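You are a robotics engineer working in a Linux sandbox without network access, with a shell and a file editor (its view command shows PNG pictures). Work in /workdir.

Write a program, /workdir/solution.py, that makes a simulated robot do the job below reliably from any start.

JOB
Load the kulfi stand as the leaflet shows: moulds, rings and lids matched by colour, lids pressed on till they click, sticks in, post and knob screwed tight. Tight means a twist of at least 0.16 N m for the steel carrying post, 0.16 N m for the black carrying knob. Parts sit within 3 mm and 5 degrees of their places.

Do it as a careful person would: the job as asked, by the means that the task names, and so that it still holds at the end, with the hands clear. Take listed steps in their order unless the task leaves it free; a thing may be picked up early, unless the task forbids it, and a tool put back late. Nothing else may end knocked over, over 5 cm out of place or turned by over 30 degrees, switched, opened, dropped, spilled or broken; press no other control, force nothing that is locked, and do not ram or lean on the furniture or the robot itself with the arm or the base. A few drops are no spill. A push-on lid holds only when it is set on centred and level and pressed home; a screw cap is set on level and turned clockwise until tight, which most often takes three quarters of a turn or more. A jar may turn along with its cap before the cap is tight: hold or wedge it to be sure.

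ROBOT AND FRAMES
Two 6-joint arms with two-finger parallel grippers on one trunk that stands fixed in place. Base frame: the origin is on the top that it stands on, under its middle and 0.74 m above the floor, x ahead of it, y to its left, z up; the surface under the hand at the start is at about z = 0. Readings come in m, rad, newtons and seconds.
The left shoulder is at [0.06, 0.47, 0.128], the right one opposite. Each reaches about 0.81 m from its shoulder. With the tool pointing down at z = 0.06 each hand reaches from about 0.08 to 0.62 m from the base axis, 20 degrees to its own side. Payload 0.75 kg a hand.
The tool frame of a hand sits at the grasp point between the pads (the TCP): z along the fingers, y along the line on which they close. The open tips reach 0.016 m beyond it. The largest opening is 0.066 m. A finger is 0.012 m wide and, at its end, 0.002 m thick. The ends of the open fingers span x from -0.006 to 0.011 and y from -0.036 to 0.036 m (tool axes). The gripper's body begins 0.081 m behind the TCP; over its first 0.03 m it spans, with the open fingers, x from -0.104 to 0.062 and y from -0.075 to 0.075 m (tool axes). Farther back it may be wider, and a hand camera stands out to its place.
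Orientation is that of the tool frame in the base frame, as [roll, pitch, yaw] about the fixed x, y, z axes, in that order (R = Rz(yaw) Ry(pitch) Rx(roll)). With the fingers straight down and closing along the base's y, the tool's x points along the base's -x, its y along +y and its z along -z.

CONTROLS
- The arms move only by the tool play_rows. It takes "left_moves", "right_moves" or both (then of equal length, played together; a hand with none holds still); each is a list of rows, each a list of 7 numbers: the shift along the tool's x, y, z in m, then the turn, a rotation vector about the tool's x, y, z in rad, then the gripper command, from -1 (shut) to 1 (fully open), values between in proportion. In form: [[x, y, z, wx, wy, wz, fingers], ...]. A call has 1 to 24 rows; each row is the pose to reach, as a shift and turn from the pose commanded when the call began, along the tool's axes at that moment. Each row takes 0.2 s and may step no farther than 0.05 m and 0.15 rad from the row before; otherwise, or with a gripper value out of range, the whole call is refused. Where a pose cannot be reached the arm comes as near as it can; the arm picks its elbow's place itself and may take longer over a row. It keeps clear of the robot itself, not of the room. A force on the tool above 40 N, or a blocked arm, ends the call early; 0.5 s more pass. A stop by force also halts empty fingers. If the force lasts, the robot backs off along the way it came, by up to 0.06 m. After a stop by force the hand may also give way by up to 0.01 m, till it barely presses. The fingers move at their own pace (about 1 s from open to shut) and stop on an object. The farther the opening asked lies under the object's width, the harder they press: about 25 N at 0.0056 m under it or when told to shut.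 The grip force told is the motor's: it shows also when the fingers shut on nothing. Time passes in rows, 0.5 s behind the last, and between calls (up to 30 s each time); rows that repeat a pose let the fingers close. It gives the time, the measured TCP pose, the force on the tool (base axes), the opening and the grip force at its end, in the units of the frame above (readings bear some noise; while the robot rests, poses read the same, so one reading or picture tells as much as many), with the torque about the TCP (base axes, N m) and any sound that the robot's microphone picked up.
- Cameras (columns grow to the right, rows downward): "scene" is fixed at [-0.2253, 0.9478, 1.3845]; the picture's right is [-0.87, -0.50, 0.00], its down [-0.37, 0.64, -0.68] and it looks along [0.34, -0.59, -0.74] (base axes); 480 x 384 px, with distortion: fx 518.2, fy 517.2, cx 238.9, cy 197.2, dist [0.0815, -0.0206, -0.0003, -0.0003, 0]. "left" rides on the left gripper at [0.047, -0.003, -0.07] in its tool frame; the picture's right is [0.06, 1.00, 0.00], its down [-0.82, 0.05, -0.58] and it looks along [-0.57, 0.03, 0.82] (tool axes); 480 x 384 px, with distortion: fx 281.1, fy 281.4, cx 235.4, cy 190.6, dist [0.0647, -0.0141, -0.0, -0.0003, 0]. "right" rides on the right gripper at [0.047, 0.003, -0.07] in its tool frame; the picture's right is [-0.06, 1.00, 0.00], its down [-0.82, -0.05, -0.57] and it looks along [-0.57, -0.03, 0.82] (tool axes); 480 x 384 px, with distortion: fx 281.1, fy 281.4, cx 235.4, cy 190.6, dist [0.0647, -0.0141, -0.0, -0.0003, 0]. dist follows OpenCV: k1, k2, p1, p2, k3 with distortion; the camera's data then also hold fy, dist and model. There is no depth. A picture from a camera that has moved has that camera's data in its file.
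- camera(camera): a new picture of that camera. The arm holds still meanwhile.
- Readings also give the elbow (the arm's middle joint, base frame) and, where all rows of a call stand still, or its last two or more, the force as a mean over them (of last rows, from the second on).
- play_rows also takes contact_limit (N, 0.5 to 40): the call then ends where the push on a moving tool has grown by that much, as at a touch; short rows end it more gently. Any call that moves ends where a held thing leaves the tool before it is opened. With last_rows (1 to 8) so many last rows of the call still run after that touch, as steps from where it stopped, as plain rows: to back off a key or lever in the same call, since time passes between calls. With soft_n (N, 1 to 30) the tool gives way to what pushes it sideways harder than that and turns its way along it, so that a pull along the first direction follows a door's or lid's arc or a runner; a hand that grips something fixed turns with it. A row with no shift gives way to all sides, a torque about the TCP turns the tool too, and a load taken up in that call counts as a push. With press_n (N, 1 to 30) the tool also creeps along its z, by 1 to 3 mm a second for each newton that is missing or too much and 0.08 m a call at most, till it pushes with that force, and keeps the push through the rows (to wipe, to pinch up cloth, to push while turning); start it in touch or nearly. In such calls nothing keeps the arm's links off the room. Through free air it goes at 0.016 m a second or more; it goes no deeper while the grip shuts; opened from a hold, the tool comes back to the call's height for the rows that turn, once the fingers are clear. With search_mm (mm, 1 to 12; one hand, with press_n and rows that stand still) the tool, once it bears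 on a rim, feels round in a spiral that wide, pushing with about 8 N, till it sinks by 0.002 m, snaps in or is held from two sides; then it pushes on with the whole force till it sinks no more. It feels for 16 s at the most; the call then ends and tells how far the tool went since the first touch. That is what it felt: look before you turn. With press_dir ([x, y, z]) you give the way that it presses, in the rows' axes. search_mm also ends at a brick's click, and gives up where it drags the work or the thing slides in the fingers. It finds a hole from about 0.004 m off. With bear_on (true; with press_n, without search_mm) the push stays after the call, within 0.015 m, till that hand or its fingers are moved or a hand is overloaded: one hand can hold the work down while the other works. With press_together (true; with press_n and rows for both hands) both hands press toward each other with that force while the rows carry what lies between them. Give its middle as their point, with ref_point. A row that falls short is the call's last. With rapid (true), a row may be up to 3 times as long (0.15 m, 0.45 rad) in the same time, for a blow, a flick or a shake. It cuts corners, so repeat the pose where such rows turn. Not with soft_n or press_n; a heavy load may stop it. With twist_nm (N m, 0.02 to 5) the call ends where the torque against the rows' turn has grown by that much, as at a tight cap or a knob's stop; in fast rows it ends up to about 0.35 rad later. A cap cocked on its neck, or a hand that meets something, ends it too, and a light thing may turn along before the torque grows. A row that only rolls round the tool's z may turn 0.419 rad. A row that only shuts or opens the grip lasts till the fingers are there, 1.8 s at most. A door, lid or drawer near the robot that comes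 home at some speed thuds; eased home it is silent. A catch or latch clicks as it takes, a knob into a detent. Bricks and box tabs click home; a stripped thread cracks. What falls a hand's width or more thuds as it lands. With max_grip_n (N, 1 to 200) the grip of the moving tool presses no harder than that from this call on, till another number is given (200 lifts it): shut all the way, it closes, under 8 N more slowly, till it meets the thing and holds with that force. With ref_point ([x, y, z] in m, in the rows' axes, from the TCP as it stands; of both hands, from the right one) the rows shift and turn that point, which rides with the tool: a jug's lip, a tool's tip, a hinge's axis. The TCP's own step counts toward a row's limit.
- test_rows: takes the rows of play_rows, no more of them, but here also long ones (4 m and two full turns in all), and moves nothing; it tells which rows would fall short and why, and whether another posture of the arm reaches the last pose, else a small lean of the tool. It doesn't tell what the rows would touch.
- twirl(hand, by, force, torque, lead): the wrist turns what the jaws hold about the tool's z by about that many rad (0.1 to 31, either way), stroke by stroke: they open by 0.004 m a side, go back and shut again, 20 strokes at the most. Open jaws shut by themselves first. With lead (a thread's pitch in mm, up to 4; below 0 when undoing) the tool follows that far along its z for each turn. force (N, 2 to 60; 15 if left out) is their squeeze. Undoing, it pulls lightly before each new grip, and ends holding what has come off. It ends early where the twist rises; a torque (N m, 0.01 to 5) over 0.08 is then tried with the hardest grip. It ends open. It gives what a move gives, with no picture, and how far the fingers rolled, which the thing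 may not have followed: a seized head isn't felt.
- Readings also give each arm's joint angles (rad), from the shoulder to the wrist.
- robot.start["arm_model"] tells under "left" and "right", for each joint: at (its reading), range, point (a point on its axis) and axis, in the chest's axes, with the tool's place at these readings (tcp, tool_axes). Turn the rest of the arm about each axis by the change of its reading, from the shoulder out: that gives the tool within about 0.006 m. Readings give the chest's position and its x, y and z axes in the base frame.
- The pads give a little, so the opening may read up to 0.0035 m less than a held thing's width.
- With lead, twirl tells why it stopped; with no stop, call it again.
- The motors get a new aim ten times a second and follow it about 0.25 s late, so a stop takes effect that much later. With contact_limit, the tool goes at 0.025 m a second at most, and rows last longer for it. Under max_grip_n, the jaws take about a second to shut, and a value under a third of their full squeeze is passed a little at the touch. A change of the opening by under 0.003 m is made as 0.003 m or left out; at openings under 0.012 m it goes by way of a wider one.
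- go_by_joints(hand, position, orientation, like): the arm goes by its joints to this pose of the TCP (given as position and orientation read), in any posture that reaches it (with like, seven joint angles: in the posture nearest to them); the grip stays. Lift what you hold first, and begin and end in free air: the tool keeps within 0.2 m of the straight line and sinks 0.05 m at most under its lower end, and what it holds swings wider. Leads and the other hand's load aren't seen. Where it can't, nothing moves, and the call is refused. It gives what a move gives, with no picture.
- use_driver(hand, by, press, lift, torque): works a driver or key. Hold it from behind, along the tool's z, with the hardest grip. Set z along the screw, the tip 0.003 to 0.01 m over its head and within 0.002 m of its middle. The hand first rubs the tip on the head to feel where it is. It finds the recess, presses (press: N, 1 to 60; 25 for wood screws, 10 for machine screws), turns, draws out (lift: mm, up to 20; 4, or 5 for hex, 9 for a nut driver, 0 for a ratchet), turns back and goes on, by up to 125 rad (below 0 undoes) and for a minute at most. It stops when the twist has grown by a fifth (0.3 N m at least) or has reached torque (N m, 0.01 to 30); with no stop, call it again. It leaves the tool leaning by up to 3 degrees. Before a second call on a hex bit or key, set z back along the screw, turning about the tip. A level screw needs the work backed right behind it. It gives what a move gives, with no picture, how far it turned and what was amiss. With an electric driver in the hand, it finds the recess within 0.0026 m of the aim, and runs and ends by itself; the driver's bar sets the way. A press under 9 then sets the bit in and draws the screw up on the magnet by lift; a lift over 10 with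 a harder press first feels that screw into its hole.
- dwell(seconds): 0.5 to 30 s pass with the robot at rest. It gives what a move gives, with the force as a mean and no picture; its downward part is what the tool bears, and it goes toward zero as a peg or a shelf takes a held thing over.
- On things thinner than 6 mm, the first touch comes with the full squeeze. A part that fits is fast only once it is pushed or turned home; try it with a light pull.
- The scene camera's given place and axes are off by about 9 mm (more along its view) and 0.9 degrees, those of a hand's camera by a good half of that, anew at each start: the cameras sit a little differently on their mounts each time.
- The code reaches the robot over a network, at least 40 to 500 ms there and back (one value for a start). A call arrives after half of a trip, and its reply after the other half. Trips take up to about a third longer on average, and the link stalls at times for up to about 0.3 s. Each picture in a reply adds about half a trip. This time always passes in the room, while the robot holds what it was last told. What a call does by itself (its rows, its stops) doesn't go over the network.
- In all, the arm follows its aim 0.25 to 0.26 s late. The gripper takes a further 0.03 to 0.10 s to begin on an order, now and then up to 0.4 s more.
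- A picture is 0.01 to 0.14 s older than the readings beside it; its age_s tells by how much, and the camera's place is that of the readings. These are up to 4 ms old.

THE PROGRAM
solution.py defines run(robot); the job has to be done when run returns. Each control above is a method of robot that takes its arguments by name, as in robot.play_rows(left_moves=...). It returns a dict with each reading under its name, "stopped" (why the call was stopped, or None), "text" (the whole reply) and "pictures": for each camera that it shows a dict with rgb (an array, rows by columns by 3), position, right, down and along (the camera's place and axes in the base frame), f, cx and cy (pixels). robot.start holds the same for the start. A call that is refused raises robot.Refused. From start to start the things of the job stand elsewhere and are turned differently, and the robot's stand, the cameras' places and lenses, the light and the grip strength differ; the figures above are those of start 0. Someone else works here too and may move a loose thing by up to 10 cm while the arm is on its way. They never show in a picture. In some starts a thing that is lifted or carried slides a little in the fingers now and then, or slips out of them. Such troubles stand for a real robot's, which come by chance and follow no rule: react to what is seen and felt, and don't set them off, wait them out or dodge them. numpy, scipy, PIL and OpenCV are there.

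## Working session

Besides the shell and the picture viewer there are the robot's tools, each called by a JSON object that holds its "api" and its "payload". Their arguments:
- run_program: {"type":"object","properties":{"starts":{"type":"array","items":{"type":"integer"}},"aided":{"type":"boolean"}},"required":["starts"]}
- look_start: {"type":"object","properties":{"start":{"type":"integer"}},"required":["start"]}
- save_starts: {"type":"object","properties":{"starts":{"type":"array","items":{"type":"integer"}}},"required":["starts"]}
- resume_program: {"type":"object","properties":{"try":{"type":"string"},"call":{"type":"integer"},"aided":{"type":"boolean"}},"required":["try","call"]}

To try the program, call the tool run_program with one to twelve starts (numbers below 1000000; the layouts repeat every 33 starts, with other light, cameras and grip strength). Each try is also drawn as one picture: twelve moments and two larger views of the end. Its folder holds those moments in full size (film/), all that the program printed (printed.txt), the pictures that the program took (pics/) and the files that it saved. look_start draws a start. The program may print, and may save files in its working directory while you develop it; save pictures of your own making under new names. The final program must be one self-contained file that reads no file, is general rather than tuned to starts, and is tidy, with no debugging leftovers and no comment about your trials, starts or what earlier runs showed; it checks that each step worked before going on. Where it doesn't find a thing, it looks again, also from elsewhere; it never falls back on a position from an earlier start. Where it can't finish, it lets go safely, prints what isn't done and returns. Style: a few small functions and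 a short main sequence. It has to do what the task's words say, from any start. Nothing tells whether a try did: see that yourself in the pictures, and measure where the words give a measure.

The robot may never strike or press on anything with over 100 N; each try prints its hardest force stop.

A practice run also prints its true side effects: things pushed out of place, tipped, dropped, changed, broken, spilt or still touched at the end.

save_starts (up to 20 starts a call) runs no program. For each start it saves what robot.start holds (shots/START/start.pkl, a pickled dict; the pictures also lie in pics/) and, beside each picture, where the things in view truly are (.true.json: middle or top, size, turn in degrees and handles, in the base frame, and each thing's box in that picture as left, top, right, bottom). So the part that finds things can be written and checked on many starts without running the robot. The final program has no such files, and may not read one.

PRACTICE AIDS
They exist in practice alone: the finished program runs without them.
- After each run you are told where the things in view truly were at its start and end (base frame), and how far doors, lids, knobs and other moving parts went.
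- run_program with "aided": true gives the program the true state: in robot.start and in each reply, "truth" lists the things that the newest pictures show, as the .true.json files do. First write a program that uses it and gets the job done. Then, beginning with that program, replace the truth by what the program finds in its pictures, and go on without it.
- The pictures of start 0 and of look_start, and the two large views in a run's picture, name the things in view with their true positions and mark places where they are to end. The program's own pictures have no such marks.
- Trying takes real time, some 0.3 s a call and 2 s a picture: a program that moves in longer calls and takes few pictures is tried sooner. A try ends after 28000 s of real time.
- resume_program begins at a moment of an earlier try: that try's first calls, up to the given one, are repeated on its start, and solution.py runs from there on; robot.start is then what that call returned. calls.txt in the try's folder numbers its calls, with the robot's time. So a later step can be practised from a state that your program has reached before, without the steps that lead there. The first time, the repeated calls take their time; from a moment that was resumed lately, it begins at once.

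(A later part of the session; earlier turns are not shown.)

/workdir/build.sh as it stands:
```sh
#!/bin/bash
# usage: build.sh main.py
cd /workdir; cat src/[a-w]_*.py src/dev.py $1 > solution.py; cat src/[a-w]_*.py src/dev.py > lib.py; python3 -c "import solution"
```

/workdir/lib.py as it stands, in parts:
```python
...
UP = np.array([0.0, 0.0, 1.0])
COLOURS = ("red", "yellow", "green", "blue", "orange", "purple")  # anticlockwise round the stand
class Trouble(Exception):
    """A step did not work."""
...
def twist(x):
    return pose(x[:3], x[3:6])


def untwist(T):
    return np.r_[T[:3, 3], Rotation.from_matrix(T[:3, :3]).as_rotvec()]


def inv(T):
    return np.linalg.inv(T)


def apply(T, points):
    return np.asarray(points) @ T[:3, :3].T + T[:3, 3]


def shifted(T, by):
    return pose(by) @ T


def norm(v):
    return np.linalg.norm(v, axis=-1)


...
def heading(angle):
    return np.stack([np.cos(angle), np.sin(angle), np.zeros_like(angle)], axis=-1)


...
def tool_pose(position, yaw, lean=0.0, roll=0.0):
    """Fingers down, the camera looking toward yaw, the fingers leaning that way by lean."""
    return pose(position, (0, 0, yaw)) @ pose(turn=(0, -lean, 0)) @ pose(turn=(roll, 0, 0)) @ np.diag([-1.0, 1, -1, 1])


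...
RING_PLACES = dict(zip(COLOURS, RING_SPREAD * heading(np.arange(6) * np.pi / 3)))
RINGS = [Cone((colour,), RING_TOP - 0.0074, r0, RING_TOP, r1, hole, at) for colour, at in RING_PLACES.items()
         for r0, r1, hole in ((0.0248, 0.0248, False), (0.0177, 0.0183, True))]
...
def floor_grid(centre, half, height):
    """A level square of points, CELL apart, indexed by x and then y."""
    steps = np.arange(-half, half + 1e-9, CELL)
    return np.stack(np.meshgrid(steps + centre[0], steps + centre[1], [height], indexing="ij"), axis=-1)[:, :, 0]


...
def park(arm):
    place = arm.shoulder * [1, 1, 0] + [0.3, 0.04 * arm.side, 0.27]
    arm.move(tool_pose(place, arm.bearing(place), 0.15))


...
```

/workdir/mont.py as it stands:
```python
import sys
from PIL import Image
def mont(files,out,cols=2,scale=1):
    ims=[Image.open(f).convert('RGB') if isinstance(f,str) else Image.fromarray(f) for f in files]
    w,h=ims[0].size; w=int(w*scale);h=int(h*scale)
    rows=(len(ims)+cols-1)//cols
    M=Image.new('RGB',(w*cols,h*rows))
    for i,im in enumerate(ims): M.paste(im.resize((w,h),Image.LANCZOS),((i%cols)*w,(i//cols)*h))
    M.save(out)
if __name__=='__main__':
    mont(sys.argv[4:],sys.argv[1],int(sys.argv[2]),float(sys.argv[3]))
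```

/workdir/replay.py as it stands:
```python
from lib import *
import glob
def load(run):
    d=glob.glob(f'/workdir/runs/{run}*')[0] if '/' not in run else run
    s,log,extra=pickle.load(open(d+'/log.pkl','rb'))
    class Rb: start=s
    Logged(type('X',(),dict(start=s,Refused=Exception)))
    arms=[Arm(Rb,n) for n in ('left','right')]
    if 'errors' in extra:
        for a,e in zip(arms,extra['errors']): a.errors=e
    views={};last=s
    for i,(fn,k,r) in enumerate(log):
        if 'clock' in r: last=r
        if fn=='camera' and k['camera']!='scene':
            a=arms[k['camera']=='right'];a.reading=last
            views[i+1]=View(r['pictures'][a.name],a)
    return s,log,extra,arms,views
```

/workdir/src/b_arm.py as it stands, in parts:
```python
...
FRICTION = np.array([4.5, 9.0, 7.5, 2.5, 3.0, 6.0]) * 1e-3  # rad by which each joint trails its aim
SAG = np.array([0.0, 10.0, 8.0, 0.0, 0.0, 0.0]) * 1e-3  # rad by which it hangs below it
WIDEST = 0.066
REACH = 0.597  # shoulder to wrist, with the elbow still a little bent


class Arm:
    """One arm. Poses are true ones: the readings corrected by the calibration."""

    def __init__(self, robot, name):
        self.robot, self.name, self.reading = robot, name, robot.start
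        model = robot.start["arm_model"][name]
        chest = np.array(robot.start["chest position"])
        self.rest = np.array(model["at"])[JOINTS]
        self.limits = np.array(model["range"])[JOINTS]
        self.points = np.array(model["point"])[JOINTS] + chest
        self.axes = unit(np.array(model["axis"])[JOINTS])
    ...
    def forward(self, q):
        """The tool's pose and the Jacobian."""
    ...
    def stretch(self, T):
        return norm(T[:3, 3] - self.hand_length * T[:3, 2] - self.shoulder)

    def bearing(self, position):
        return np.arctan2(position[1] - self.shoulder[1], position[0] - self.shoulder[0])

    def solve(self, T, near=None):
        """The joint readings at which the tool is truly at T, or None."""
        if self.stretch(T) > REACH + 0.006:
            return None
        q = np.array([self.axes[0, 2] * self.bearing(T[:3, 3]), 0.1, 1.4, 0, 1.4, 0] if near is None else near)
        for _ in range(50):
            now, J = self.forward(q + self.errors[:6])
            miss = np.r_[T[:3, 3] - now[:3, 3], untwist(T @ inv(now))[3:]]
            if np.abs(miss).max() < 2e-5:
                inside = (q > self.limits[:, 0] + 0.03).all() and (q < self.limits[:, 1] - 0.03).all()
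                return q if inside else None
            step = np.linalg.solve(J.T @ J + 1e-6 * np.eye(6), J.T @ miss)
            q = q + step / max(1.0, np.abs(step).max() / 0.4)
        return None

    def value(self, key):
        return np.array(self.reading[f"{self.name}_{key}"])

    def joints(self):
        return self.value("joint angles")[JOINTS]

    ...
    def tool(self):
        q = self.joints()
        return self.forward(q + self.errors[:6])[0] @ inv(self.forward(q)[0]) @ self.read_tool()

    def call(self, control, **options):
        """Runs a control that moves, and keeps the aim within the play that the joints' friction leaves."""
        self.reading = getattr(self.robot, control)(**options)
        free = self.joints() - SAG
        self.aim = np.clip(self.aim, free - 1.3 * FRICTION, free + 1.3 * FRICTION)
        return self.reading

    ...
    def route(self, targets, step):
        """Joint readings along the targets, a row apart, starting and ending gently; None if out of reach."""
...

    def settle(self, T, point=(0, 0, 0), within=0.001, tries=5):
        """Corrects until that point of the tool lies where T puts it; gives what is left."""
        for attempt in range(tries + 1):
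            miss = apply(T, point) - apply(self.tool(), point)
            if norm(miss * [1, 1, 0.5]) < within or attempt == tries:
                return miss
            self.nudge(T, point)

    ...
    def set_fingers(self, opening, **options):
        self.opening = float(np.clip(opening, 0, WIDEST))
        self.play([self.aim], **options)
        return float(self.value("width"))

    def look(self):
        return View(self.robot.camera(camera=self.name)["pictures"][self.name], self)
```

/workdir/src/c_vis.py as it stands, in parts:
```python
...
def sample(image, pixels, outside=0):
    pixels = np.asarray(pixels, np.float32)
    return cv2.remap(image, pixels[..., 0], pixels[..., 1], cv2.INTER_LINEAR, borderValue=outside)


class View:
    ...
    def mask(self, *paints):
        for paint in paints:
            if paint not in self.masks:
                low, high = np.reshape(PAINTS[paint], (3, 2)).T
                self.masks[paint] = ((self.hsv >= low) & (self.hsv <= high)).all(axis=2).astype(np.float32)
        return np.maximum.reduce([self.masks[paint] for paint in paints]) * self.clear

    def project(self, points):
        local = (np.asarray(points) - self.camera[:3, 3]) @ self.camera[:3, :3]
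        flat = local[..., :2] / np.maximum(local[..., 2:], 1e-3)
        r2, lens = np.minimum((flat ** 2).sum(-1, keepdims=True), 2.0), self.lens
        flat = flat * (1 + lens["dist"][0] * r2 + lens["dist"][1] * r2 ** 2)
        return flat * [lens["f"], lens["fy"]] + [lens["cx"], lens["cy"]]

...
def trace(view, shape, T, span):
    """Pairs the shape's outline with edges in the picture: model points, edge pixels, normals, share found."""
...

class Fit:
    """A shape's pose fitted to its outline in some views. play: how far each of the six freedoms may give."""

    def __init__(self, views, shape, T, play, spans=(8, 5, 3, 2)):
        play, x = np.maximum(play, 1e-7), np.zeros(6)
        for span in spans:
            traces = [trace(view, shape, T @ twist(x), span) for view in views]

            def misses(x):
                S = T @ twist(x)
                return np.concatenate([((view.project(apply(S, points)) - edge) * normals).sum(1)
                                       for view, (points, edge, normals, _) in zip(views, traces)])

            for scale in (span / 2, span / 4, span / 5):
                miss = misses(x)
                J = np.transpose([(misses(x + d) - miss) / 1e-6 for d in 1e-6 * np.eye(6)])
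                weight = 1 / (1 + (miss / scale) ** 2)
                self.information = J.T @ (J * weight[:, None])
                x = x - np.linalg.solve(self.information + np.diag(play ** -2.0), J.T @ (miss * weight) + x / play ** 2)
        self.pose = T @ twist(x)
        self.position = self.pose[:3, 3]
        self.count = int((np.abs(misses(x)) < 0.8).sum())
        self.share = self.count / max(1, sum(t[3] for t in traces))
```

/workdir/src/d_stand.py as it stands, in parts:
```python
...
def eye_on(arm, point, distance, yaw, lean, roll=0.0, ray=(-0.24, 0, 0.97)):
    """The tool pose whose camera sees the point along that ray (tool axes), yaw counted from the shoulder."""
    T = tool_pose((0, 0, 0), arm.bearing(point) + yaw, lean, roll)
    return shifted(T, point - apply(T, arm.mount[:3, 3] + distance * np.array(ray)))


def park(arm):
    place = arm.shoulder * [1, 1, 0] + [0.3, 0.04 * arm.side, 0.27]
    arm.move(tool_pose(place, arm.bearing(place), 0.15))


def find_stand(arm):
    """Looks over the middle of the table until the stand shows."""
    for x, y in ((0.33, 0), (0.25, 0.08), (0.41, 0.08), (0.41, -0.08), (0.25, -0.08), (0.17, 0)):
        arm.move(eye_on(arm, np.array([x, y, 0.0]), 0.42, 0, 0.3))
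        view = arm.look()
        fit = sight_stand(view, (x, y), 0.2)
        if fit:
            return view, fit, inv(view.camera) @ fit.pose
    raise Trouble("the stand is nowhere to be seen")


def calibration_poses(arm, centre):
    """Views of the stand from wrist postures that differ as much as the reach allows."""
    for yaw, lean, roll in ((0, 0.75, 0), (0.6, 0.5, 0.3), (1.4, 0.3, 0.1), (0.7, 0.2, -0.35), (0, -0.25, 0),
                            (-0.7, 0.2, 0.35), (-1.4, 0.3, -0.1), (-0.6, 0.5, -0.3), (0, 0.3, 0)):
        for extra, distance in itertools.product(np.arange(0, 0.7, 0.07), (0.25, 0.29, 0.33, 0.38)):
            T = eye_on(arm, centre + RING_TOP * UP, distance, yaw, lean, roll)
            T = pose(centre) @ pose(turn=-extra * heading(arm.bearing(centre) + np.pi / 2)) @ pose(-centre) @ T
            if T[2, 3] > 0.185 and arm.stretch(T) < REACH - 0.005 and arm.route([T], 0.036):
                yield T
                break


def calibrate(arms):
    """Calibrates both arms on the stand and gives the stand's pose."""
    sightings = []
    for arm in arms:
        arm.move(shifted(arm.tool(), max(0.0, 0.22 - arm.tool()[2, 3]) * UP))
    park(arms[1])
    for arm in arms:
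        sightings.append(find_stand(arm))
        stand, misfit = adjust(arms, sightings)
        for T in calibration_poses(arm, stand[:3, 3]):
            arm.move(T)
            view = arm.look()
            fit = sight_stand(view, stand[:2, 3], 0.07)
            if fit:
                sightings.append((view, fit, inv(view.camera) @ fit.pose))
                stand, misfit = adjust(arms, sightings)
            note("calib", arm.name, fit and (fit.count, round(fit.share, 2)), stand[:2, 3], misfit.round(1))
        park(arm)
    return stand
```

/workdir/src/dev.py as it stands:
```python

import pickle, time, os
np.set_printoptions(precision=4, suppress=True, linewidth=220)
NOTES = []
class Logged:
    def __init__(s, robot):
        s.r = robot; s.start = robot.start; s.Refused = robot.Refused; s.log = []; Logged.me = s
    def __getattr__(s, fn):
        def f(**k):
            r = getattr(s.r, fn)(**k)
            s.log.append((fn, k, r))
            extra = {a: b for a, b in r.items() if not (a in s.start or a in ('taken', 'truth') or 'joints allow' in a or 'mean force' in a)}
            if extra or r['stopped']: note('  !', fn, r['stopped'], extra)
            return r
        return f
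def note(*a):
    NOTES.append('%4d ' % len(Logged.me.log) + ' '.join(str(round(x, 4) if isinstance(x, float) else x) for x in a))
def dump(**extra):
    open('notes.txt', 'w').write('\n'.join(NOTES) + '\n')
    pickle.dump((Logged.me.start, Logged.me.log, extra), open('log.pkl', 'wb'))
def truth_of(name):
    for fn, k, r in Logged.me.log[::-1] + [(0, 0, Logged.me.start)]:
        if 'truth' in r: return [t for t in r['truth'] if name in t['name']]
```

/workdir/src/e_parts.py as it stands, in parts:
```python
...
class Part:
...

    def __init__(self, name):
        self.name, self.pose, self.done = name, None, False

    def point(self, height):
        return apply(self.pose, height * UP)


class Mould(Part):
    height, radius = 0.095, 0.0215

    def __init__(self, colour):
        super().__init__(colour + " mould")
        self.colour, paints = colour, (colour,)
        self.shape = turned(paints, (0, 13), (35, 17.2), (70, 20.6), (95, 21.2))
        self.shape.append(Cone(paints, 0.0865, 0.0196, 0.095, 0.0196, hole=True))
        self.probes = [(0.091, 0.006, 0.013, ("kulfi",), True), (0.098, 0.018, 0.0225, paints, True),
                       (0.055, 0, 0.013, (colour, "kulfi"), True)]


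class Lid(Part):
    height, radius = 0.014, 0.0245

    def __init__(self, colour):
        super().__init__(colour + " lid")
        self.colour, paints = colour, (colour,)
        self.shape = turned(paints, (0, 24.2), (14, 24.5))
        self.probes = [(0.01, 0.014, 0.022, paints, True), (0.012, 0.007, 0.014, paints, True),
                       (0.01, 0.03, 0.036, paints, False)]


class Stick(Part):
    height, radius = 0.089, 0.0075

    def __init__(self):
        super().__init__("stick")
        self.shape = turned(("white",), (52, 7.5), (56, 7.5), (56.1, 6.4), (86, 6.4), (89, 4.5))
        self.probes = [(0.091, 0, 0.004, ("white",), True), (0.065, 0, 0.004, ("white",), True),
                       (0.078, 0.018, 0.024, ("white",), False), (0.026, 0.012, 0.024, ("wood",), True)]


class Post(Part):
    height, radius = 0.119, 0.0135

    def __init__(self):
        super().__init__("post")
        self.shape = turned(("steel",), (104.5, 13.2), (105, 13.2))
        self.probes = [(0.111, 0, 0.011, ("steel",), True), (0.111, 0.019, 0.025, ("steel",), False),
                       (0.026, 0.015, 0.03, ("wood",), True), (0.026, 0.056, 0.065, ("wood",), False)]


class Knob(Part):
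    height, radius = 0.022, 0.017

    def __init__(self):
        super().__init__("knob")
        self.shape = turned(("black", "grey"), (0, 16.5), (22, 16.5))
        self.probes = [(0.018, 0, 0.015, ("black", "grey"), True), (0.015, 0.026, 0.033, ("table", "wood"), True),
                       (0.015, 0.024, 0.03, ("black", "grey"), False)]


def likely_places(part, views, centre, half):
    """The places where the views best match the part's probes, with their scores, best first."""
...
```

```bash
cd /workdir
python3 - <<'E'
p='src/b_arm.py';s=open(p).read()
s=s.replace('''WIDEST = 0.066
''','''STIFFNESS = np.array([63.0, 200.0, 230.0, 15.0, 82.0, 8.0])  # N m per rad
WIDEST = 0.066
''')
a=s.index('    def solve(self');b=s.index('    def value(self')
s=s[:a]+'''    def solve(self, T, near=None):
        """The joint readings at which the tool is truly at T, or None. A straight wrist gives a little in angle."""
        if self.stretch(T) > REACH + 0.006:
            return None
        waist = self.bearing(T[:3, 3] - self.hand_length * T[:3, 2])
        q = np.array([self.axes[0, 2] * waist, 0.1, 1.2, 0, 0.8, 0] if near is None else near)
        weight, calm = np.array([1, 1, 1, 0.1, 0.1, 0.1]), np.array([0, 0, 0, 1e-5, 0, 0])
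        for _ in range(60):
            now, J = self.forward(q + self.errors[:6])
            miss, J = np.r_[T[:3, 3] - now[:3, 3], untwist(T @ inv(now))[3:]], J * weight[:, None]
            step = np.linalg.solve(J.T @ J + np.diag(calm + 1e-5), J.T @ (miss * weight) - calm * q)
            q = q + step / max(1.0, np.abs(step).max() / 0.3)
            if np.abs(step).max() < 1e-4:
                break
        inside = (q > self.limits[:, 0] + 0.04).all() and (q < self.limits[:, 1] - 0.04).all()
        return q if inside and norm(miss[:3]) < 3e-4 and norm(miss[3:]) < 0.06 else None

'''+s[b:]
a=s.index('    def call(self');b=s.index('    def settle(self')
s=s[:a]+'''    def call(self, control, pushing=False, **options):
        """Runs a control that moves. In free air the aim must lie within the play that the joints' friction leaves."""
        self.reading = getattr(self.robot, control)(**options)
        free = self.joints() - SAG
        if self.reading["stopped"]:
            self.aim = self.joints()
        elif not pushing:
            self.aim = np.clip(self.aim, free - 1.3 * FRICTION, free + 1.3 * FRICTION)
        return self.reading

    def play(self, aims, **options):
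        """Sends joint aims as rows; tells why the arm was stopped, if it was."""
        for first in range(0, len(aims), 24):
            back = inv(self.forward(self.aim)[0])
            batch = aims[first:first + 24]
            grip = 2 * self.opening / WIDEST - 1
            rows = [[*untwist(back @ self.forward(q)[0]).tolist(), grip] for q in batch]
            self.aim = batch[-1]
            stopped = self.call("play_rows", **{self.name + "_moves": rows}, **options)["stopped"]
            if stopped:
                return stopped
        return None

    def line(self, B, step, start=None):
        """Joint readings, a row apart, on the straight way to B; None if out of reach."""
        q = self.joints() if start is None else start
        A, path = self.forward(q + self.errors[:6])[0], []
        way = untwist(inv(A) @ B)
        for share in paces(max(norm(way[:3]) / step, norm(way[3:]) / 0.09)):
            q = self.solve(A @ twist(share * way), q)
            if q is None:
                return None
            path.append(q)
        return path

    def swing(self, goal, start=None):
        """Joint readings, a row apart, on the straight way in joint space."""
        start = self.joints() if start is None else start
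        fine = [self.forward(q)[0] for q in np.linspace(start, goal, 9)]
        moves = np.array([untwist(inv(a) @ b) for a, b in zip(fine, fine[1:])])
        rows = max(8 * norm(moves[:, :3]).max() / 0.036, 8 * norm(moves[:, 3:]).max() / 0.11, np.abs(goal - start).max() / 0.15)
        return [start + share * (goal - start) for share in paces(rows)]

    def follow(self, path, **options):
        """Goes along a path, each joint's aim leading it by its friction."""
        if path is None:
            raise Trouble(f"the {self.name} arm cannot reach")
        aims, last = [], self.joints()
        lead = self.aim - last
        for q in path:
            going = np.abs(q - last) > 0.0015
            lead = np.where(going, np.sign(q - last) * FRICTION - SAG, lead)
            aims.append(q + lead)
            last = np.where(going, q, last)
        return self.play(aims, **options)

    def move(self, T, step=0.025, **options):
        return self.follow(self.line(T, step), **options)

    def go(self, T):
        goal = self.solve(T)
        return self.follow(None if goal is None else self.swing(goal))

'''+s[b:]
s=s.replace('''

class Arm:''','''

def paces(rows):
    """Shares of a way that takes about that many rows, starting and ending gently."""
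    steps = np.ones(1) if rows < 0.4 else np.r_[0.5, np.ones(int(rows)), 0.5]
    return np.cumsum(steps) / steps.sum()


class Arm:''')
open(p,'w').write(s)
p='src/d_stand.py';s=open(p).read()
s=s.replace('arm.move(tool_pose(place','arm.go(tool_pose(place').replace('arm.move(eye_on(','arm.go(eye_on(').replace('            arm.move(T)\n','            arm.go(T)\n')
s=s.replace('and arm.route([T], 0.036):','and arm.solve(T) is not None:')
s=s.replace('''    for arm in arms:
        arm.move(shifted(arm.tool(), max(0.0, 0.22 - arm.tool()[2, 3]) * UP))
''','')
open(p,'w').write(s)
E
./build.sh ex/m3.py; python3 - <<'E'
from replay import *
import pickle
s,log,extra,arms,V=load('006')
L,R=arms
print(L.limits.T)
np.set_printoptions(precision=2)
for z in (0.02,0.09):
  for r in (0.14,0.2,0.3,0.4,0.5,0.6,0.7):
    out=[]
    for lean in (0,0.2,0.4,0.6,0.8):
        p=R.shoulder*[1,1,0]+r*heading(1.)+z*UP;q=R.solve(tool_pose(p,1.,lean));out.append(None if q is None else q[[1,2,4]].round(2).tolist())
    print(z,r,*out)
import time;t=time.time()
for i in range(20): R.solve(tool_pose((.3,-.2,.1),1.,.3))
print((time.time()-t)/20)
print([(k,pickle.load(open(f'shots/{k}/start.pkl','rb'))['left_position'][2],pickle.load(open(f'shots/{k}/start.pkl','rb'))['right_position'][2]) for k in range(33)])
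E
```

```text
[[-3.0543 -1.8151  0.0349 -3.0543 -1.8326 -3.0543]
 [ 3.0543  1.2217  3.1067  3.0543  2.1991  3.0543]]
0.02 0.14 [-0.46, 2.78, 0.84] [-0.65, 2.9, 0.71] [-0.85, 3.01, 0.6] None None
0.02 0.2 [-0.23, 2.6, 0.79] [-0.36, 2.73, 0.59] [-0.47, 2.86, 0.37] [-0.54, 3.0, 0.11] None
0.02 0.3 [0.07, 2.25, 0.84] [-0.03, 2.4, 0.59] [-0.1, 2.54, 0.32] [-0.13, 2.68, 0.01] [-0.09, 2.81, -0.36]
0.02 0.4 [0.34, 1.85, 0.97] [0.24, 2.02, 0.7] [0.17, 2.18, 0.41] [0.13, 2.33, 0.09] [0.15, 2.46, -0.25]
0.02 0.5 [0.63, 1.35, 1.18] [0.51, 1.57, 0.88] [0.43, 1.77, 0.57] [0.38, 1.94, 0.25] [0.37, 2.08, -0.08]
0.02 0.6 None [0.87, 0.92, 1.18] [0.73, 1.23, 0.81] [0.64, 1.45, 0.47] [0.6, 1.63, 0.13]
0.02 0.7 None None None [1.05, 0.66, 0.85] [0.92, 1.0, 0.43]
0.09 0.14 [-0.66, 2.62, 1.2] [-0.85, 2.71, 1.1] [-1.06, 2.81, 1.01] [-1.29, 2.91, 0.94] None
0.09 0.2 [-0.41, 2.46, 1.11] [-0.56, 2.58, 0.95] [-0.72, 2.7, 0.78] [-0.87, 2.83, 0.6] [-1.01, 2.96, 0.41]
0.09 0.3 [-0.08, 2.15, 1.09] [-0.19, 2.29, 0.87] [-0.3, 2.43, 0.63] [-0.38, 2.58, 0.37] [-0.42, 2.71, 0.07]
0.09 0.4 [0.23, 1.76, 1.18] [0.11, 1.93, 0.92] [0.02, 2.09, 0.65] [-0.05, 2.25, 0.36] [-0.08, 2.39, 0.04]
0.09 0.5 [0.55, 1.24, 1.37] [0.42, 1.48, 1.07] [0.31, 1.68, 0.77] [0.24, 1.86, 0.46] [0.2, 2.02, 0.13]
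0.09 0.6 None [0.83, 0.76, 1.37] [0.65, 1.12, 0.99] [0.54, 1.38, 0.64] [0.48, 1.58, 0.3]
0.09 0.7 None None None [1.04, 0.46, 1.07] [0.84, 0.93, 0.59]
0.0014798879623413087
[(0, 0.2135, 0.343), (1, 0.2138, 0.2155), (2, 0.2143, 0.3014), (3, 0.2145, 0.2152), (4, 0.2724, 0.2154), (5, 0.2517, 0.215), (6, 0.2024, 0.3151), (7, 0.2136, 0.2749), (8, 0.2133, 0.2547), (9, 0.2134, 0.2767), (10, 0.2151, 0.2161), (11, 0.2139, 0.2381), (12, 0.215, 0.2495), (13, 0.2146, 0.2154), (14, 0.2139, 0.2834), (15, 0.2017, 0.3415), (16, 0.213, 0.2164), (17, 0.2142, 0.2642), (18, 0.2151, 0.2392), (19, 0.2137, 0.2889), (20, 0.214, 0.2533), (21, 0.2149, 0.3154), (22, 0.2132, 0.3296), (23, 0.2138, 0.2857), (24, 0.2725, 0.2786), (25, 0.2145, 0.3423), (26, 0.2131, 0.2153), (27, 0.2524, 0.3231), (28, 0.2149, 0.2156), (29, 0.2132, 0.2363), (30, 0.2137, 0.295), (31, 0.2132, 0.2813), (32, 0.2024, 0.3277)]
```

```bash
cd /workdir && python3 - <<'E'
p='src/c_vis.py';s=open(p).read()
a=s.index('class Fit:')
s=s[:a]+'''class Fit:
    """A shape's pose fitted to its outline in some views. play: how far each freedom may give, turning about pivot."""

    def __init__(self, views, shape, T, play, spans=(8, 5, 3, 2), pivot=0.0):
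        play, x = np.maximum(play, 1e-7), np.zeros(6)
        before, after = T @ pose(pivot * UP), pose(-pivot * UP)

        def misses(x):
            S = before @ twist(x) @ after
            return np.concatenate([((view.project(apply(S, points)) - edge) * normals).sum(1)
                                   for view, (points, edge, normals, _) in zip(views, traces)])

        for span in spans:
            traces = [trace(view, shape, before @ twist(x) @ after, span) for view in views]
            for scale in (span / 2, span / 4, span / 5):
                miss = misses(x)
                J = np.transpose([(misses(x + d) - miss) / 1e-6 for d in 1e-6 * np.eye(6)])
                weight = 1 / (1 + (miss / scale) ** 2)
                self.information = J.T @ (J * weight[:, None])
                x = x - np.linalg.solve(self.information + np.diag(play ** -2.0), J.T @ (miss * weight) + x / play ** 2)
        self.pose, self.change = before @ twist(x) @ after, x
        self.count = int((np.abs(misses(x)) < 0.4 * spans[-1]).sum())
        self.share = self.count / max(1, sum(t[3] for t in traces))
'''
open(p,'w').write(s)
p='src/e_parts.py';s=open(p).read()
s=s.replace('''    def __init__(self, name):
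        self.name, self.pose, self.done = name, None, False

    def point(self, height):
        return apply(self.pose, height * UP)
''','''    usual_lean = 0.2

    def __init__(self, name, host=None, seat=(0, 0, 0)):
        self.name, self.host, self.seat = name, host, pose(seat)
        self.found, self.done = None, False

    @property
    def pose(self):
        return self.host.pose @ self.seat if self.done else self.found

    def point(self, height):
        return apply(self.pose, height * UP)


class Stand(Part):
    height, radius = 0.05, 0.098

    def __init__(self, found):
        super().__init__("stand")
        self.found = found
''')
s=s.replace('''    height, radius = 0.095, 0.0215

    def __init__(self, colour):
        super().__init__(colour + " mould")
''','''    height, radius, grip, width, depth = 0.095, 0.0215, 0.078, 0.0415, 0.05

    def __init__(self, colour, stand):
        super().__init__(colour + " mould", stand, RING_PLACES[colour] + 0.006 * UP)
''')
s=s.replace('''    height, radius = 0.014, 0.0245

    def __init__(self, colour):
        super().__init__(colour + " lid")
        self.colour, paints = colour, (colour,)
''','''    height, radius, grip, width, depth = 0.014, 0.0245, 0.011, 0.049, 0.02

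    def __init__(self, mould):
        super().__init__(mould.colour + " lid", mould, 0.085 * UP)
        self.colour, paints = mould.colour, (mould.colour,)
''')
s=s.replace('''    height, radius = 0.089, 0.0075

    def __init__(self):
        super().__init__("stick")
''','''    height, radius, grip, width, depth = 0.089, 0.0075, 0.073, 0.0128, 0.06

    def __init__(self, lid):
        super().__init__(lid.colour + " mould's stick", lid, -0.038 * UP)
''')
s=s.replace('''    height, radius = 0.119, 0.0135

    def __init__(self):
        super().__init__("post")
''','''    height, radius, grip, width, depth, usual_lean = 0.119, 0.0135, 0.094, 0.027, 0.025, 0.0

    def __init__(self, stand):
        super().__init__("post", stand, 0.0524 * UP)
''')
s=s.replace('''    height, radius = 0.022, 0.017

    def __init__(self):
        super().__init__("knob")
''','''    height, radius, grip, width, depth, usual_lean = 0.022, 0.017, 0.013, 0.033, 0.02, 0.0

    def __init__(self, post):
        super().__init__("knob", post, 0.105 * UP)
''')
open(p,'w').write(s)
E
cat > src/f_plan.py <<'E'


# ---------------------------------------------------------------- room for the hand

PAD = np.array([0.003, 0.0, 0.008])  # the point between the pads that is set on a part's axis
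BACK = pose((0, 0, -0.06))  # from a grasp to the look before it
FIXTURES = [(-0.01, 0, 0.06, 0.5)]  # the camera mast: x, y, radius, top


def hand_points(opening):
    """Points on the fingers and on the gripper's body, in the tool frame."""
    share = np.linspace(0, 1, 12)[:, None, None]
    tip = np.array([(x, y, 0.016) for x in (-0.004, 0.009) for y in (0, 0.003)])
    root = np.array([(x, y, -0.081) for x in (-0.03, 0.035) for y in (0.004, 0.042)])
    finger = (tip + share * (root - tip)).reshape(-1, 3) + [0, opening / 2, 0]
    across = np.linspace(-0.075, 0.075, 13)
    body = [(x, y, -0.081) for x in np.linspace(-0.104, 0.062, 14) for y in across]
    flank = [(0.062, y, z) for z in (-0.096, -0.111) for y in across]
    camera = [(x, y, -0.066) for x in (0.04, 0.056) for y in (-0.012, 0, 0.012)]
    return np.vstack([finger, finger * [1, -1, 1], body, flank, camera])


def clearance(points, obstacles):
    """The least distance from points to upright cylinders."""
    gap = norm(points[:, None, :2] - obstacles[:, :2]) - obstacles[:, 2]
    return float(np.maximum(gap, points[:, None, 2] - obstacles[:, 3]).min())


def hold(part, lean):
    """The part's pose in the tool frame when it is gripped with that lean."""
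    return inv(tool_pose(part.grip * UP, 0, lean) @ pose(-PAD))


def holding(place, yaw, held):
    """The tool pose that has the held part at that place."""
    return place @ pose(turn=(0, 0, yaw - np.arctan2(place[1, 0], place[0, 0]))) @ inv(held)


def stance(arm, part, place, held, obstacles, opening):
    """The best way to turn the hand for taking or leaving the part at that place: its cost and yaw."""
    best, points = (np.inf, None), hand_points(opening)
    for turn in sorted(np.arange(-2.4, 2.5, 0.3), key=abs):
        if 0.3 * abs(turn) > best[0]:
            break
        yaw = arm.bearing(place[:3, 3]) + turn
        T = holding(place, yaw, held)
        poses = [T, shifted(T, part.depth * UP), T @ BACK]
        if max(arm.stretch(S) for S in poses) > REACH - 0.006 or not all(map(arm.roomy, poses)):
            continue
        q = arm.solve(T)
        if q is None or any(arm.solve(S, q) is None for S in poses[1:]):
            continue
        swept = np.vstack([apply(T @ pose((0, 0, -back)), points) for back in (0, 0.02, 0.04, 0.06)])
        room = min(clearance(swept, obstacles), apply(T, points[96:])[:, 2].min() - 0.004)
        cost = 0.3 * abs(turn) + 2 * max(0, 0.3 - abs(q[4])) + 60 * max(0, 0.012 - room) + 600 * max(0, 0.003 - room)
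        if cost < best[0]:
            best = cost, yaw
    return best


def hover(arm, T, points, height):
    """T raised till the points are that high, and tilted if the arm cannot reach it otherwise."""
    foot, axis = apply(T, points[apply(T, points)[:, 2].argmin()]), heading(arm.bearing(T[:3, 3]) - np.pi / 2)
    for tilt in sorted(np.arange(-0.8, 1.0, 0.06), key=abs):
        S = pose(foot, tilt * axis) @ pose(-foot) @ T
        S = shifted(S, max(0.0, height - apply(S, points)[:, 2].min()) * UP)
        if arm.stretch(S) < REACH and arm.roomy(S) and arm.solve(S) is not None:
            return S
    raise Trouble(f"the {arm.name} arm cannot reach over there")


def crossing(arm, start, goal, points, height, splits=2):
    """A swing from joints to joints, bent upward where it would dip."""
    path = arm.swing(goal, start)
    poses = [arm.forward(q + arm.errors[:6])[0] for q in path]
    if splits and min(apply(T, points)[:, 2].min() for T in poses) < height - 0.01:
        middle = arm.solve(hover(arm, poses[len(poses) // 2], points, height + 0.005))
        return crossing(arm, start, middle, points, height, splits - 1) + crossing(arm, middle, goal, points, height, splits - 1)
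    return path


def travel(arm, T, height, load=()):
    """Goes to T by way of a height that clears everything; load: the points of what the hand holds."""
    points, path = np.vstack([hand_points(arm.opening), *load]), [arm.joints()]
    if apply(arm.tool(), points)[:, 2].min() < height - 0.01:
        path += arm.line(hover(arm, arm.tool(), points, height), 0.03) or []
    above = hover(arm, T, points, height)
    path += crossing(arm, path[-1], arm.solve(above), points, height)
    down = [] if np.allclose(above, T) else arm.line(T, 0.025, path[-1])
    if arm.follow(None if down is None else path[1:] + down):
        raise Trouble(f"the {arm.name} hand met something")
E
python3 - <<'E'
p='/workdir/src/b_arm.py';s=open(p).read()
s=s.replace('''    def bearing(self''','''    def roomy(self, T):
        """Whether the wrist keeps its distance from the arm's own foot."""
        wrist = T[:3, 3] - self.hand_length * T[:3, 2] - self.shoulder
        return norm(wrist[:2]) > 0.135 and norm(wrist) > 0.17

    def bearing(self''')
open(p,'w').write(s)
E
cat > src/g_work.py <<'E'


# ---------------------------------------------------------------- the table and what stands on it

class Table:
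    """The stand, the parts, and where they were last seen."""

    def __init__(self, arms):
        self.left, self.right = self.arms = arms
        self.stand = Stand(calibrate(arms))
        self.moulds = [Mould(colour, self.stand) for colour in COLOURS]
        self.lids = [Lid(mould) for mould in self.moulds]
        self.sticks = [Stick(lid) for lid in self.lids]
        self.post = Post(self.stand)
        self.knob = Knob(self.post)
        self.parts = [*self.moulds, *self.lids, *self.sticks, self.post, self.knob]
        self.blocks = {}

    def arm_for(self, part):
        return self.right if isinstance(part, (Lid, Stick)) else self.left

    def obstacles(self, *but):
        things = [thing for thing in (self.stand, *self.parts) if thing.pose is not None and thing not in but]
        feet = [(*arm.shoulder[:2], radius, top) for arm in self.arms for radius, top in ((0.1, 0.025), (0.065, 0.16))]
        return np.vstack([FIXTURES, feet, *self.blocks.values(),
                          [(*thing.point(thing.height)[:2], thing.radius, thing.point(thing.height)[2]) for thing in things]])

    def safe_height(self):
        return max([0.125] + [part.point(part.height)[2] for part in self.parts if part.done]) + 0.025

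    def survey(self, arm):
        """Looks over the arm's half of the table and notes where its parts and the wooden blocks stand."""
        views = []
        for radius, bearings in ((0.17, (1.8, 1.1, 0.4)), (0.36, (0.1, 0.65, 1.2, 1.7)), (0.54, (1.35, 0.85, 0.35))):
            for bearing in bearings:
                spot = arm.shoulder * [1, 1, 0] + radius * heading(-arm.side * bearing)
                arm.go(eye_on(arm, spot, 0.38, 0, (radius - 0.45) * 0.9))
                views.append(arm.look())
        centre = (0.25, 0.25 * arm.side)
        wanted = [part for part in self.parts if self.arm_for(part) is arm and not part.done]
        sticks = [part for part in wanted if isinstance(part, Stick)]
        for group in [[part] for part in wanted if part not in sticks] + [sticks] * bool(sticks):
            places = likely_places(group[0], views, centre, 0.39)
            note("survey", group[0].name, [(p[:2].round(3), round(float(s), 2)) for p, s in places[:len(group) + 1]])
            for part, (place, score) in zip(group, places):
                part.found = pose(place)
        grid = floor_grid(centre, 0.39, 0.028)[::4, ::4]
        wood, shown = (sum(sample(image(view), view.project(grid)) for view in views)
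                       for image in (lambda view: view.mask("wood"), lambda view: view.clear))
        self.blocks[arm.name] = np.array([(x, y, 0.01, 0.032) for x, y, _ in grid[wood > 0.5 * shown + 0.2]]).reshape(-1, 4)
        return views


def body_points(part, held):
    rim = part.radius * heading(np.arange(8) * np.pi / 4)
    return apply(held, np.vstack([rim, rim + part.height * UP, (0, 0, 0)]))


def plan(table, arm, part):
    """The lean that suits both the taking and the leaving of the part; gives the hold and the two yaws."""
    best, seat = (np.inf,), part.host.pose @ part.seat
    for lean in sorted(np.arange(0, 1.05, 0.05), key=lambda lean: abs(lean - part.usual_lean)):
        held, cost = hold(part, lean), 1.5 * abs(lean - part.usual_lean)
        if cost < best[0]:
            leave = stance(arm, part, seat, held, table.obstacles(part, part.host), part.width + 0.01)
            if cost + leave[0] < best[0]:
                take = stance(arm, part, part.pose, held, table.obstacles(part), min(WIDEST, part.width + 0.02))
                best = min(best, (cost + leave[0] + take[0], held, take[1], leave[1], lean), key=lambda choice: choice[0])
    if len(best) == 1:
        raise Trouble(f"the {part.name} is out of reach")
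    note("plan", part.name, "cost", best[0], "lean", best[4], "turns", best[2] - arm.bearing(part.pose[:3, 3]), best[3] - arm.bearing(seat[:3, 3]))
    return best[1:4]


def measure(part, views, play=(0.004, 0.004, 0.003, 0, 0, 0), spans=(12, 8, 5, 3, 2)):
    fit = Fit(views, part.shape, part.pose, np.array(play), spans, part.grip)
    note("measure", part.name, fit.count, round(fit.share, 2), (fit.change * 1e3).round(1), fit.pose[:3, 3])
    return fit


def in_hand(part, view, held):
    fit = Fit([view], part.shape, view.tool @ held, np.array([0.004, 0.001, 0.004, 0.02, 0.08, 0]), (16, 10, 6, 4, 3), part.grip)
    note("in hand", part.name, fit.count, round(fit.share, 2), (fit.change * 1e3).round(1), "w", view.width)
    return inv(view.tool) @ fit.pose


def overview(arm, point, height):
    """A pose from which the point shows well, with the hand above that height."""
    for distance, lean in itertools.product((0.0, 0.04, 0.08), (0.0, 0.15, -0.15, 0.3, -0.3, 0.45, -0.45, 0.6, 0.75)):
        T = eye_on(arm, point, (height - point[2] + 0.095 + distance) / np.cos(lean + 0.24), 0, lean)
        if arm.stretch(T) < REACH - 0.005 and arm.roomy(T) and arm.solve(T) is not None:
            return T
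    raise Trouble(f"the {arm.name} arm cannot look there")


def fetch(table, arm, part):
    arm.opening = min(WIDEST, part.width + 0.02)
    travel(arm, overview(arm, part.point(part.grip), table.safe_height()), table.safe_height())
    far = arm.look()
    part.found = measure(part, [far], (0.01, 0.01, 0.003, 0, 0, 0)).pose
    held, yaw, leave = plan(table, arm, part)
    travel(arm, holding(part.pose, yaw, held) @ BACK, table.safe_height())
    part.found = measure(part, [arm.look()]).pose
    T = holding(part.pose, yaw, held)
    arm.move(T @ pose((0, 0, -0.025)))
    note("pre", arm.settle(T @ pose((0, 0, -0.025)), PAD, 0.0015) * 1e3)
    arm.move(T, 0.008)
    note("at", arm.settle(T, PAD, 0.0015, 2) * 1e3)
    held = inv(arm.tool()) @ part.pose @ pose(turn=(0, 0, yaw))
    note("grip", arm.set_fingers(0), arm.value("finger_force"))
    arm.move(shifted(arm.tool(), part.depth * UP), 0.012)
    return in_hand(part, arm.look(), held), leave
E
cat > ex/m4.py <<'E'
def stand_fit(table, view):
    shape = [c for c in RINGS]
    fit = Fit([view], shape, table.stand.pose, np.array([.004,.004,.003,.004,.004,.02]))
    note('stand', fit.count, round(fit.share,2), (fit.change*1e3).round(1), fit.pose[:3,3])
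    table.stand.found = fit.pose
def run(robot):
    robot = Logged(robot)
    L, R = arms = [Arm(robot, n) for n in ('left', 'right')]
    try:
        table = Table(arms)
        table.survey(R); park(R); table.survey(L)
        checkpoint('surveyed', table)
        for part in sorted(table.moulds, key=lambda m: -norm((m.host.pose@m.seat)[:3,3]-L.shoulder)):
            held, yaw = fetch(table, L, part)
            seat = part.host.pose@part.seat
            T = holding(seat, yaw, held)
            travel(L, shifted(T, part.depth*UP), table.safe_height(), [body_points(part, held)])
            v = L.look(); held = in_hand(part, v, held); stand_fit(table, v)
            T = holding(part.host.pose@part.seat, yaw, held)
            note('above', L.settle(shifted(T, part.depth*UP), held[:3,3], 0.0015)*1e3)
            L.move(shifted(T, 0.004*UP), 0.008)
            note('in', (T[:3,3]-L.tool()[:3,3])*1e3, L.value('contact_force'))
            L.look()
            L.set_fingers(part.width+0.01)
            L.move(L.tool()@BACK)
            part.done = True
            measure(part, [L.look()], (.004,.004,.004,.05,.05,0))
        checkpoint('moulds', table)
        park(L); robot.camera(camera='scene')
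    finally:
        dump(errors=[a.errors for a in arms])
E
cat >> src/dev.py <<'E'

def checkpoint(name, table):
    note('CHECKPOINT', name)
    things = [table.stand] + table.parts
    pickle.dump(dict(calls=len(Logged.me.log), start={k: v for k, v in Logged.me.start.items()}, blocks=table.blocks,
        arms=[(a.errors, a.aim, a.opening, a.balance, a.reading) for a in table.arms],
        things=[(t.found, t.done, t.seat) for t in things]), open(f'cp_{name}.pkl', 'wb'))
def restore(robot, path):
    global calibrate
    cp = pickle.load(open(path, 'rb'))
    robot.start = cp['start']
    arms = [Arm(robot, n) for n in ('left', 'right')]
    for a, x in zip(arms, cp['arms']): a.errors, a.aim, a.opening, a.balance, a.reading = x
    keep, calibrate = calibrate, lambda arms: None
    table = Table(arms); calibrate = keep
    table.blocks = cp['blocks']
    for t, x in zip([table.stand] + table.parts, cp['things']):
        t.found, t.done = x[:2]
        if t.done: t.seat = x[2]
    return table
E
sed -i "s/or 'mean force' in a)/or 'mean force' in a or 'stops so far' in a or a.startswith('stopped'))/" src/dev.py
./build.sh ex/m4.py
```

```text
(no output)
```

{"api": "run_program", "payload": {"starts": [4]}}

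```text
start 4: the program ran to its end; ended at 323 s after 192 calls; force stops 0; side effects: none; picture: runs/010_start4/film.png
truly, at the start (base frame, m): kulfi stand middle [0.279, 0.042, 0.034], turned 179.0 degrees; red kulfi mould middle [0.31, 0.251, 0.054], turned -102.0 degrees; kulfi stick middle [0.362, -0.154, 0.051], turned -87.0 degrees; yellow kulfi mould middle [0.019, 0.29, 0.048], turned -106.0 degrees; kulfi stick middle [0.365, -0.209, 0.051], turned -87.0 degrees; green kulfi mould middle [0.384, 0.235, 0.054], turned -102.0 degrees; kulfi stick middle [0.368, -0.264, 0.051], turned -87.0 degrees; blue kulfi mould middle [0.107, 0.216, 0.048], turned -56.0 degrees; kulfi stick middle [0.421, -0.151, 0.051], turned -87.0 degrees; orange kulfi mould middle [0.327, 0.329, 0.054], turned -102.0 degrees; kulfi stick middle [0.424, -0.206, 0.051], turned -87.0 degrees; purple kulfi mould middle [0.401, 0.313, 0.054], turned -102.0 degrees; kulfi stick middle [0.427, -0.261, 0.051], turned -87.0 degrees; red mould lid middle [0.241, -0.224, 0.007], turned -96.0 degrees; yellow mould lid middle [0.029, -0.168, 0.007], turned 152.0 degrees; green mould lid middle [0.142, -0.115, 0.007], turned -107.0 degrees
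truly, at the end (base frame, m): kulfi stand middle [0.279, 0.042, 0.034], turned 179.0 degrees; red kulfi mould middle [0.211, 0.044, 0.056], turned -132.0 degrees; kulfi stick middle [0.362, -0.154, 0.051], turned -87.0 degrees; yellow kulfi mould middle [0.244, -0.016, 0.056], turned -52.0 degrees; kulfi stick middle [0.365, -0.209, 0.051], turned -87.0 degrees; green kulfi mould middle [0.312, -0.017, 0.056], turned -131.0 degrees; kulfi stick middle [0.368, -0.264, 0.051], turned -87.0 degrees; blue kulfi mould middle [0.347, 0.04, 0.056], turned -51.0 degrees; kulfi stick middle [0.421, -0.151, 0.051], turned -87.0 degrees; orange kulfi mould middle [0.314, 0.101, 0.056], turned -130.0 degrees; kulfi stick middle [0.424, -0.206, 0.051], turned -87.0 degrees; purple kulfi mould middle [0.246, 0.101, 0.056], turned -138.0 degrees; kulfi stick middle [0.427, -0.261, 0.051], turned -87.0 degrees; red mould lid middle [0.241, -0.224, 0.007], turned -96.0 degrees; yellow mould lid middle [0.029, -0.168, 0.007], turned 152.0 degrees; green mould lid middle [0.142, -0.115, 0.007], turned -107.0 degrees
```

```bash
cd /workdir && grep -v calib $(ls -d runs/*|tail -1)/notes.txt
```

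```text
  63 survey red lid [(array([ 0.247, -0.223]), 0.93), (array([0.214, 0.047]), 0.16)]
  63 survey yellow lid [(array([ 0.034, -0.169]), 0.92), (array([ 0.25 , -0.013]), 0.18)]
  63 survey green lid [(array([ 0.148, -0.115]), 0.94), (array([ 0.319, -0.016]), 0.19)]
  63 survey blue lid [(array([ 0.136, -0.331]), 0.94), (array([0.355, 0.041]), 0.2)]
  63 survey orange lid [(array([ 0.259, -0.151]), 0.93), (array([0.34 , 0.131]), 0.11)]
  63 survey purple lid [(array([ 0.136, -0.193]), 0.89), (array([0.253, 0.104]), 0.12)]
  63 survey red mould's stick [(array([ 0.433, -0.262]), 0.76), (array([ 0.424, -0.151]), 0.76), (array([ 0.373, -0.265]), 0.73), (array([ 0.37 , -0.208]), 0.72), (array([ 0.427, -0.208]), 0.72), (array([ 0.367, -0.157]), 0.64), (array([0.532, 0.014]), 0.09)]
  84 survey red mould [(array([0.313, 0.25 ]), 0.21)]
  84 survey yellow mould [(array([0.025, 0.289]), 0.36), (array([ 0.229, -0.002]), 0.08)]
  84 survey green mould [(array([0.388, 0.235]), 0.51)]
  84 survey blue mould [(array([0.1  , 0.217]), 0.07)]
  84 survey orange mould [(array([0.331, 0.328]), 0.45)]
  84 survey purple mould [(array([0.403, 0.313]), 0.25)]
  84 survey post [(array([0.415, 0.454]), 0.72), (array([ 0.409, -0.128]), 0.21)]
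  84 survey knob [(array([0.262, 0.445]), 0.87), (array([0.436, 0.46 ]), 0.37)]
  84 CHECKPOINT surveyed
  86 measure green mould 109 0.72 [ 0.3 -0.6  6.6  0.  -0.   0. ] [0.3883 0.2344 0.0066]
  86 plan green mould cost 0.0315 lean 0.2 turns -0.0 -0.0
  88 measure green mould 59 0.36 [-0.2  0.3  1.  -0.   0.  -0. ] [0.3881 0.2348 0.0077]
  89 pre [-0.7728  0.444  -1.2148]
  90 at [-0.1637  0.7827 -0.1303]
  91 grip 0.0403 23.6
  93 in hand green mould 73 0.62 [ 0.4 -0.5  0.7  9.2 -7.8  0. ] w 0.0403
  95 in hand green mould 70 0.6 [ 0.   0.   0.1  2.8 -0.1  0. ] w 0.0403
  95 stand 79 0.54 [ 0.   0.1 -0.1  0.1  0.2  0.6] [ 0.2837  0.0413 -0.0001]
  95 above [-0.5698 -0.1542  1.2457]
  96 in [-0.1816  1.3081 -2.9901] [ 2.  -2.9  6.2]
 100 measure green mould 61 0.37 [ -0.1  -0.6   1.3 -16.2  -7.   -0. ] [ 0.3163 -0.0162  0.0072]
 102 measure yellow mould 111 0.72 [-3.2 -0.1 -0.8  0.  -0.   0. ] [ 0.0218  0.2889 -0.0008]
 102 plan yellow mould cost 0.165 lean 0.15 turns -0.0 0.3
 104 measure yellow mould 91 0.54 [ 0.2 -0.2 -0.3  0.  -0.   0. ] [ 0.022   0.2887 -0.0011]
 105 pre [ 0.1802  0.2292 -1.5724]
 106 at [0.0984 0.7266 1.1208]
 107 grip 0.0399 23.8
 109 in hand yellow mould 46 0.4 [ 1.3  0.   0.1  2.6  5.8 -0. ] w 0.0399
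 111 in hand yellow mould 62 0.54 [0.4 0.1 0.8 1.5 3.9 0. ] w 0.0395
 111 stand 100 0.39 [ 0.1 -0.3  0.1  0.3 -0.2 -1.1] [ 0.2836  0.0416 -0.    ]
 114 above [-0.3123  0.1262 -0.8684]
 115 in [-1.1001  1.4073 -9.5814] [0.8 0.  1.6]
 119 measure yellow mould 63 0.38 [  0.2  -0.1   0.6 -39.5 -42.7  -0. ] [ 0.2451 -0.0134  0.0067]
 121 measure blue mould 88 0.51 [10.9 -2.8 -2.1  0.   0.   0. ] [ 0.1109  0.2142 -0.0021]
 121 plan blue mould cost 0.09 lean 0.2 turns -0.0 -0.3
 123 measure blue mould 57 0.35 [ 0.2 -0.6  0.3  0.   0.   0. ] [ 0.1111  0.2136 -0.0018]
 124 pre [-0.4101 -0.5028 -0.1405]
 125 at [-0.5291 -0.8009 -0.5435]
 126 grip 0.0409 23.2
 128 in hand blue mould 40 0.34 [  0.7   0.9   1.6   6.8 -11.5   0. ] w 0.0409
 130 in hand blue mould 66 0.56 [-1.2 -0.4  1.1 -5.6 15.3  0. ] w 0.0409
 130 stand 58 0.24 [-0.3  0.2  0.5  0.3  0.6  2.6] [0.2839 0.0414 0.0005]
 133 above [ 1.1678 -0.5672  0.9339]
 134 in [ 1.2602  0.603  -5.4823] [-0.9  0.3  1. ]
 138 measure blue mould 56 0.34 [  0.6   0.2   2.  -37.1 -20.7  -0. ] [0.3498 0.0431 0.0087]
 140 measure red mould 98 0.64 [ 1.9  0.1  5.6 -0.  -0.   0. ] [0.3149 0.2501 0.0056]
 140 plan red mould cost 0.0 lean 0.2 turns -0.0 -0.0
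 142 measure red mould 64 0.39 [ 0.3  0.2  0.5  0.  -0.  -0. ] [0.3152 0.2503 0.0061]
 144 pre [-0.1548  0.2748 -1.5454]
 146 at [0.2689 1.1746 0.9468]
 147 grip 0.0409 23.9
 149 in hand red mould 44 0.38 [  0.8  -1.    1.5 -13.7 -10.3   0. ] w 0.0409
 151 in hand red mould 59 0.51 [ 0.1 -0.1  0.  -0.5 -4.  -0. ] w 0.0409
 151 stand 76 0.23 [ 0.  -0.7 -0.4  0.4 -0.1 -2.5] [0.2839 0.042  0.0001]
 151 above [-1.3182  0.305   1.1937]
 152 in [-0.0091  1.0528 -2.0941] [ 0.7 -1.7  6. ]
 156 measure red mould 61 0.37 [  0.1  -0.    0.7 -46.4 -24.2  -0. ] [0.2139 0.0469 0.0068]
 158 measure orange mould 118 0.77 [ 0.6  0.3  6.5 -0.   0.   0. ] [0.3316 0.3283 0.0065]
 158 plan orange mould cost 0.0 lean 0.2 turns -0.0 -0.0
 160 measure orange mould 104 0.63 [ 0.4  0.   0.3 -0.  -0.   0. ] [0.3319 0.3283 0.0067]
 161 pre [ 0.2449  0.1635 -0.5074]
 162 at [-0.0699  0.7169  0.488 ]
 163 grip 0.0395 23.3
 165 in hand orange mould 82 0.71 [ -0.4  -0.6   1.3   4.3 -11.1   0. ] w 0.0395
 167 in hand orange mould 55 0.48 [-0.1  0.2  0.1 -2.  -0.5 -0. ] w 0.0395
 167 stand 58 0.2 [-0.4  0.4  0.6 -0.2  0.2  3.2] [0.2843 0.0416 0.0007]
 167 above [-0.3926 -0.3581  0.6695]
 168 in [-0.6946 -0.1765 -2.4028] [1.5 0.5 6. ]
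 172 measure orange mould 62 0.38 [  0.4  -1.1   2.9 -37.5 -25.6  -0. ] [0.3168 0.104  0.0097]
 174 measure purple mould 69 0.45 [ 2.2 -0.3  5.4  0.  -0.   0. ] [0.4052 0.3127 0.0054]
 174 plan purple mould cost 0.2043 lean 0.2 turns -0.0 -0.0
 176 measure purple mould 43 0.26 [ 0.4 -0.1  0.8  0.   0.   0. ] [0.4056 0.3126 0.0062]
 178 pre [ 0.1843  1.112  -0.0408]
 179 at [0.8534 0.5502 0.0488]
 180 grip 0.0403 23.9
 182 in hand purple mould 32 0.28 [ -0.5  -0.9   2.7  18.9 -25.7   0. ] w 0.0399
 184 in hand purple mould 48 0.42 [ 0.4 -0.  -0.2  2.5 -8.3  0. ] w 0.0399
 184 stand 76 0.19 [ 0.  -0.1 -0.6  0.3  0.5 -1.1] [0.2843 0.0417 0.0001]
 185 above [0.8745 0.2864 0.8947]
 186 in [ 0.9023  1.0185 -3.4004] [ 0.8 -0.7  2.3]
 190 measure purple mould 46 0.28 [  1.3   0.6   1.5 -21.6 -47.   -0. ] [0.2462 0.1023 0.0076]
 190 CHECKPOINT moulds
```

```bash
cd /workdir && cat > show.py <<'E'
from replay import *
from mont import mont
import sys
run=sys.argv[1];s,log,extra,arms,V=load(run);ids=[int(x) for x in sys.argv[2].split(',')]
first=extra.get('first',0)
mont([V[i].lens['rgb'] if i in V else log[i-1][2]['pictures']['scene']['rgb'] for i in ids],'v/a.png',int(sys.argv[3]) if len(sys.argv)>3 else 3,float(sys.argv[4]) if len(sys.argv)>4 else 1)
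E
python3 show.py 010 88,93,95,100,176,182,184,187,190
```

```text
(no output)
```

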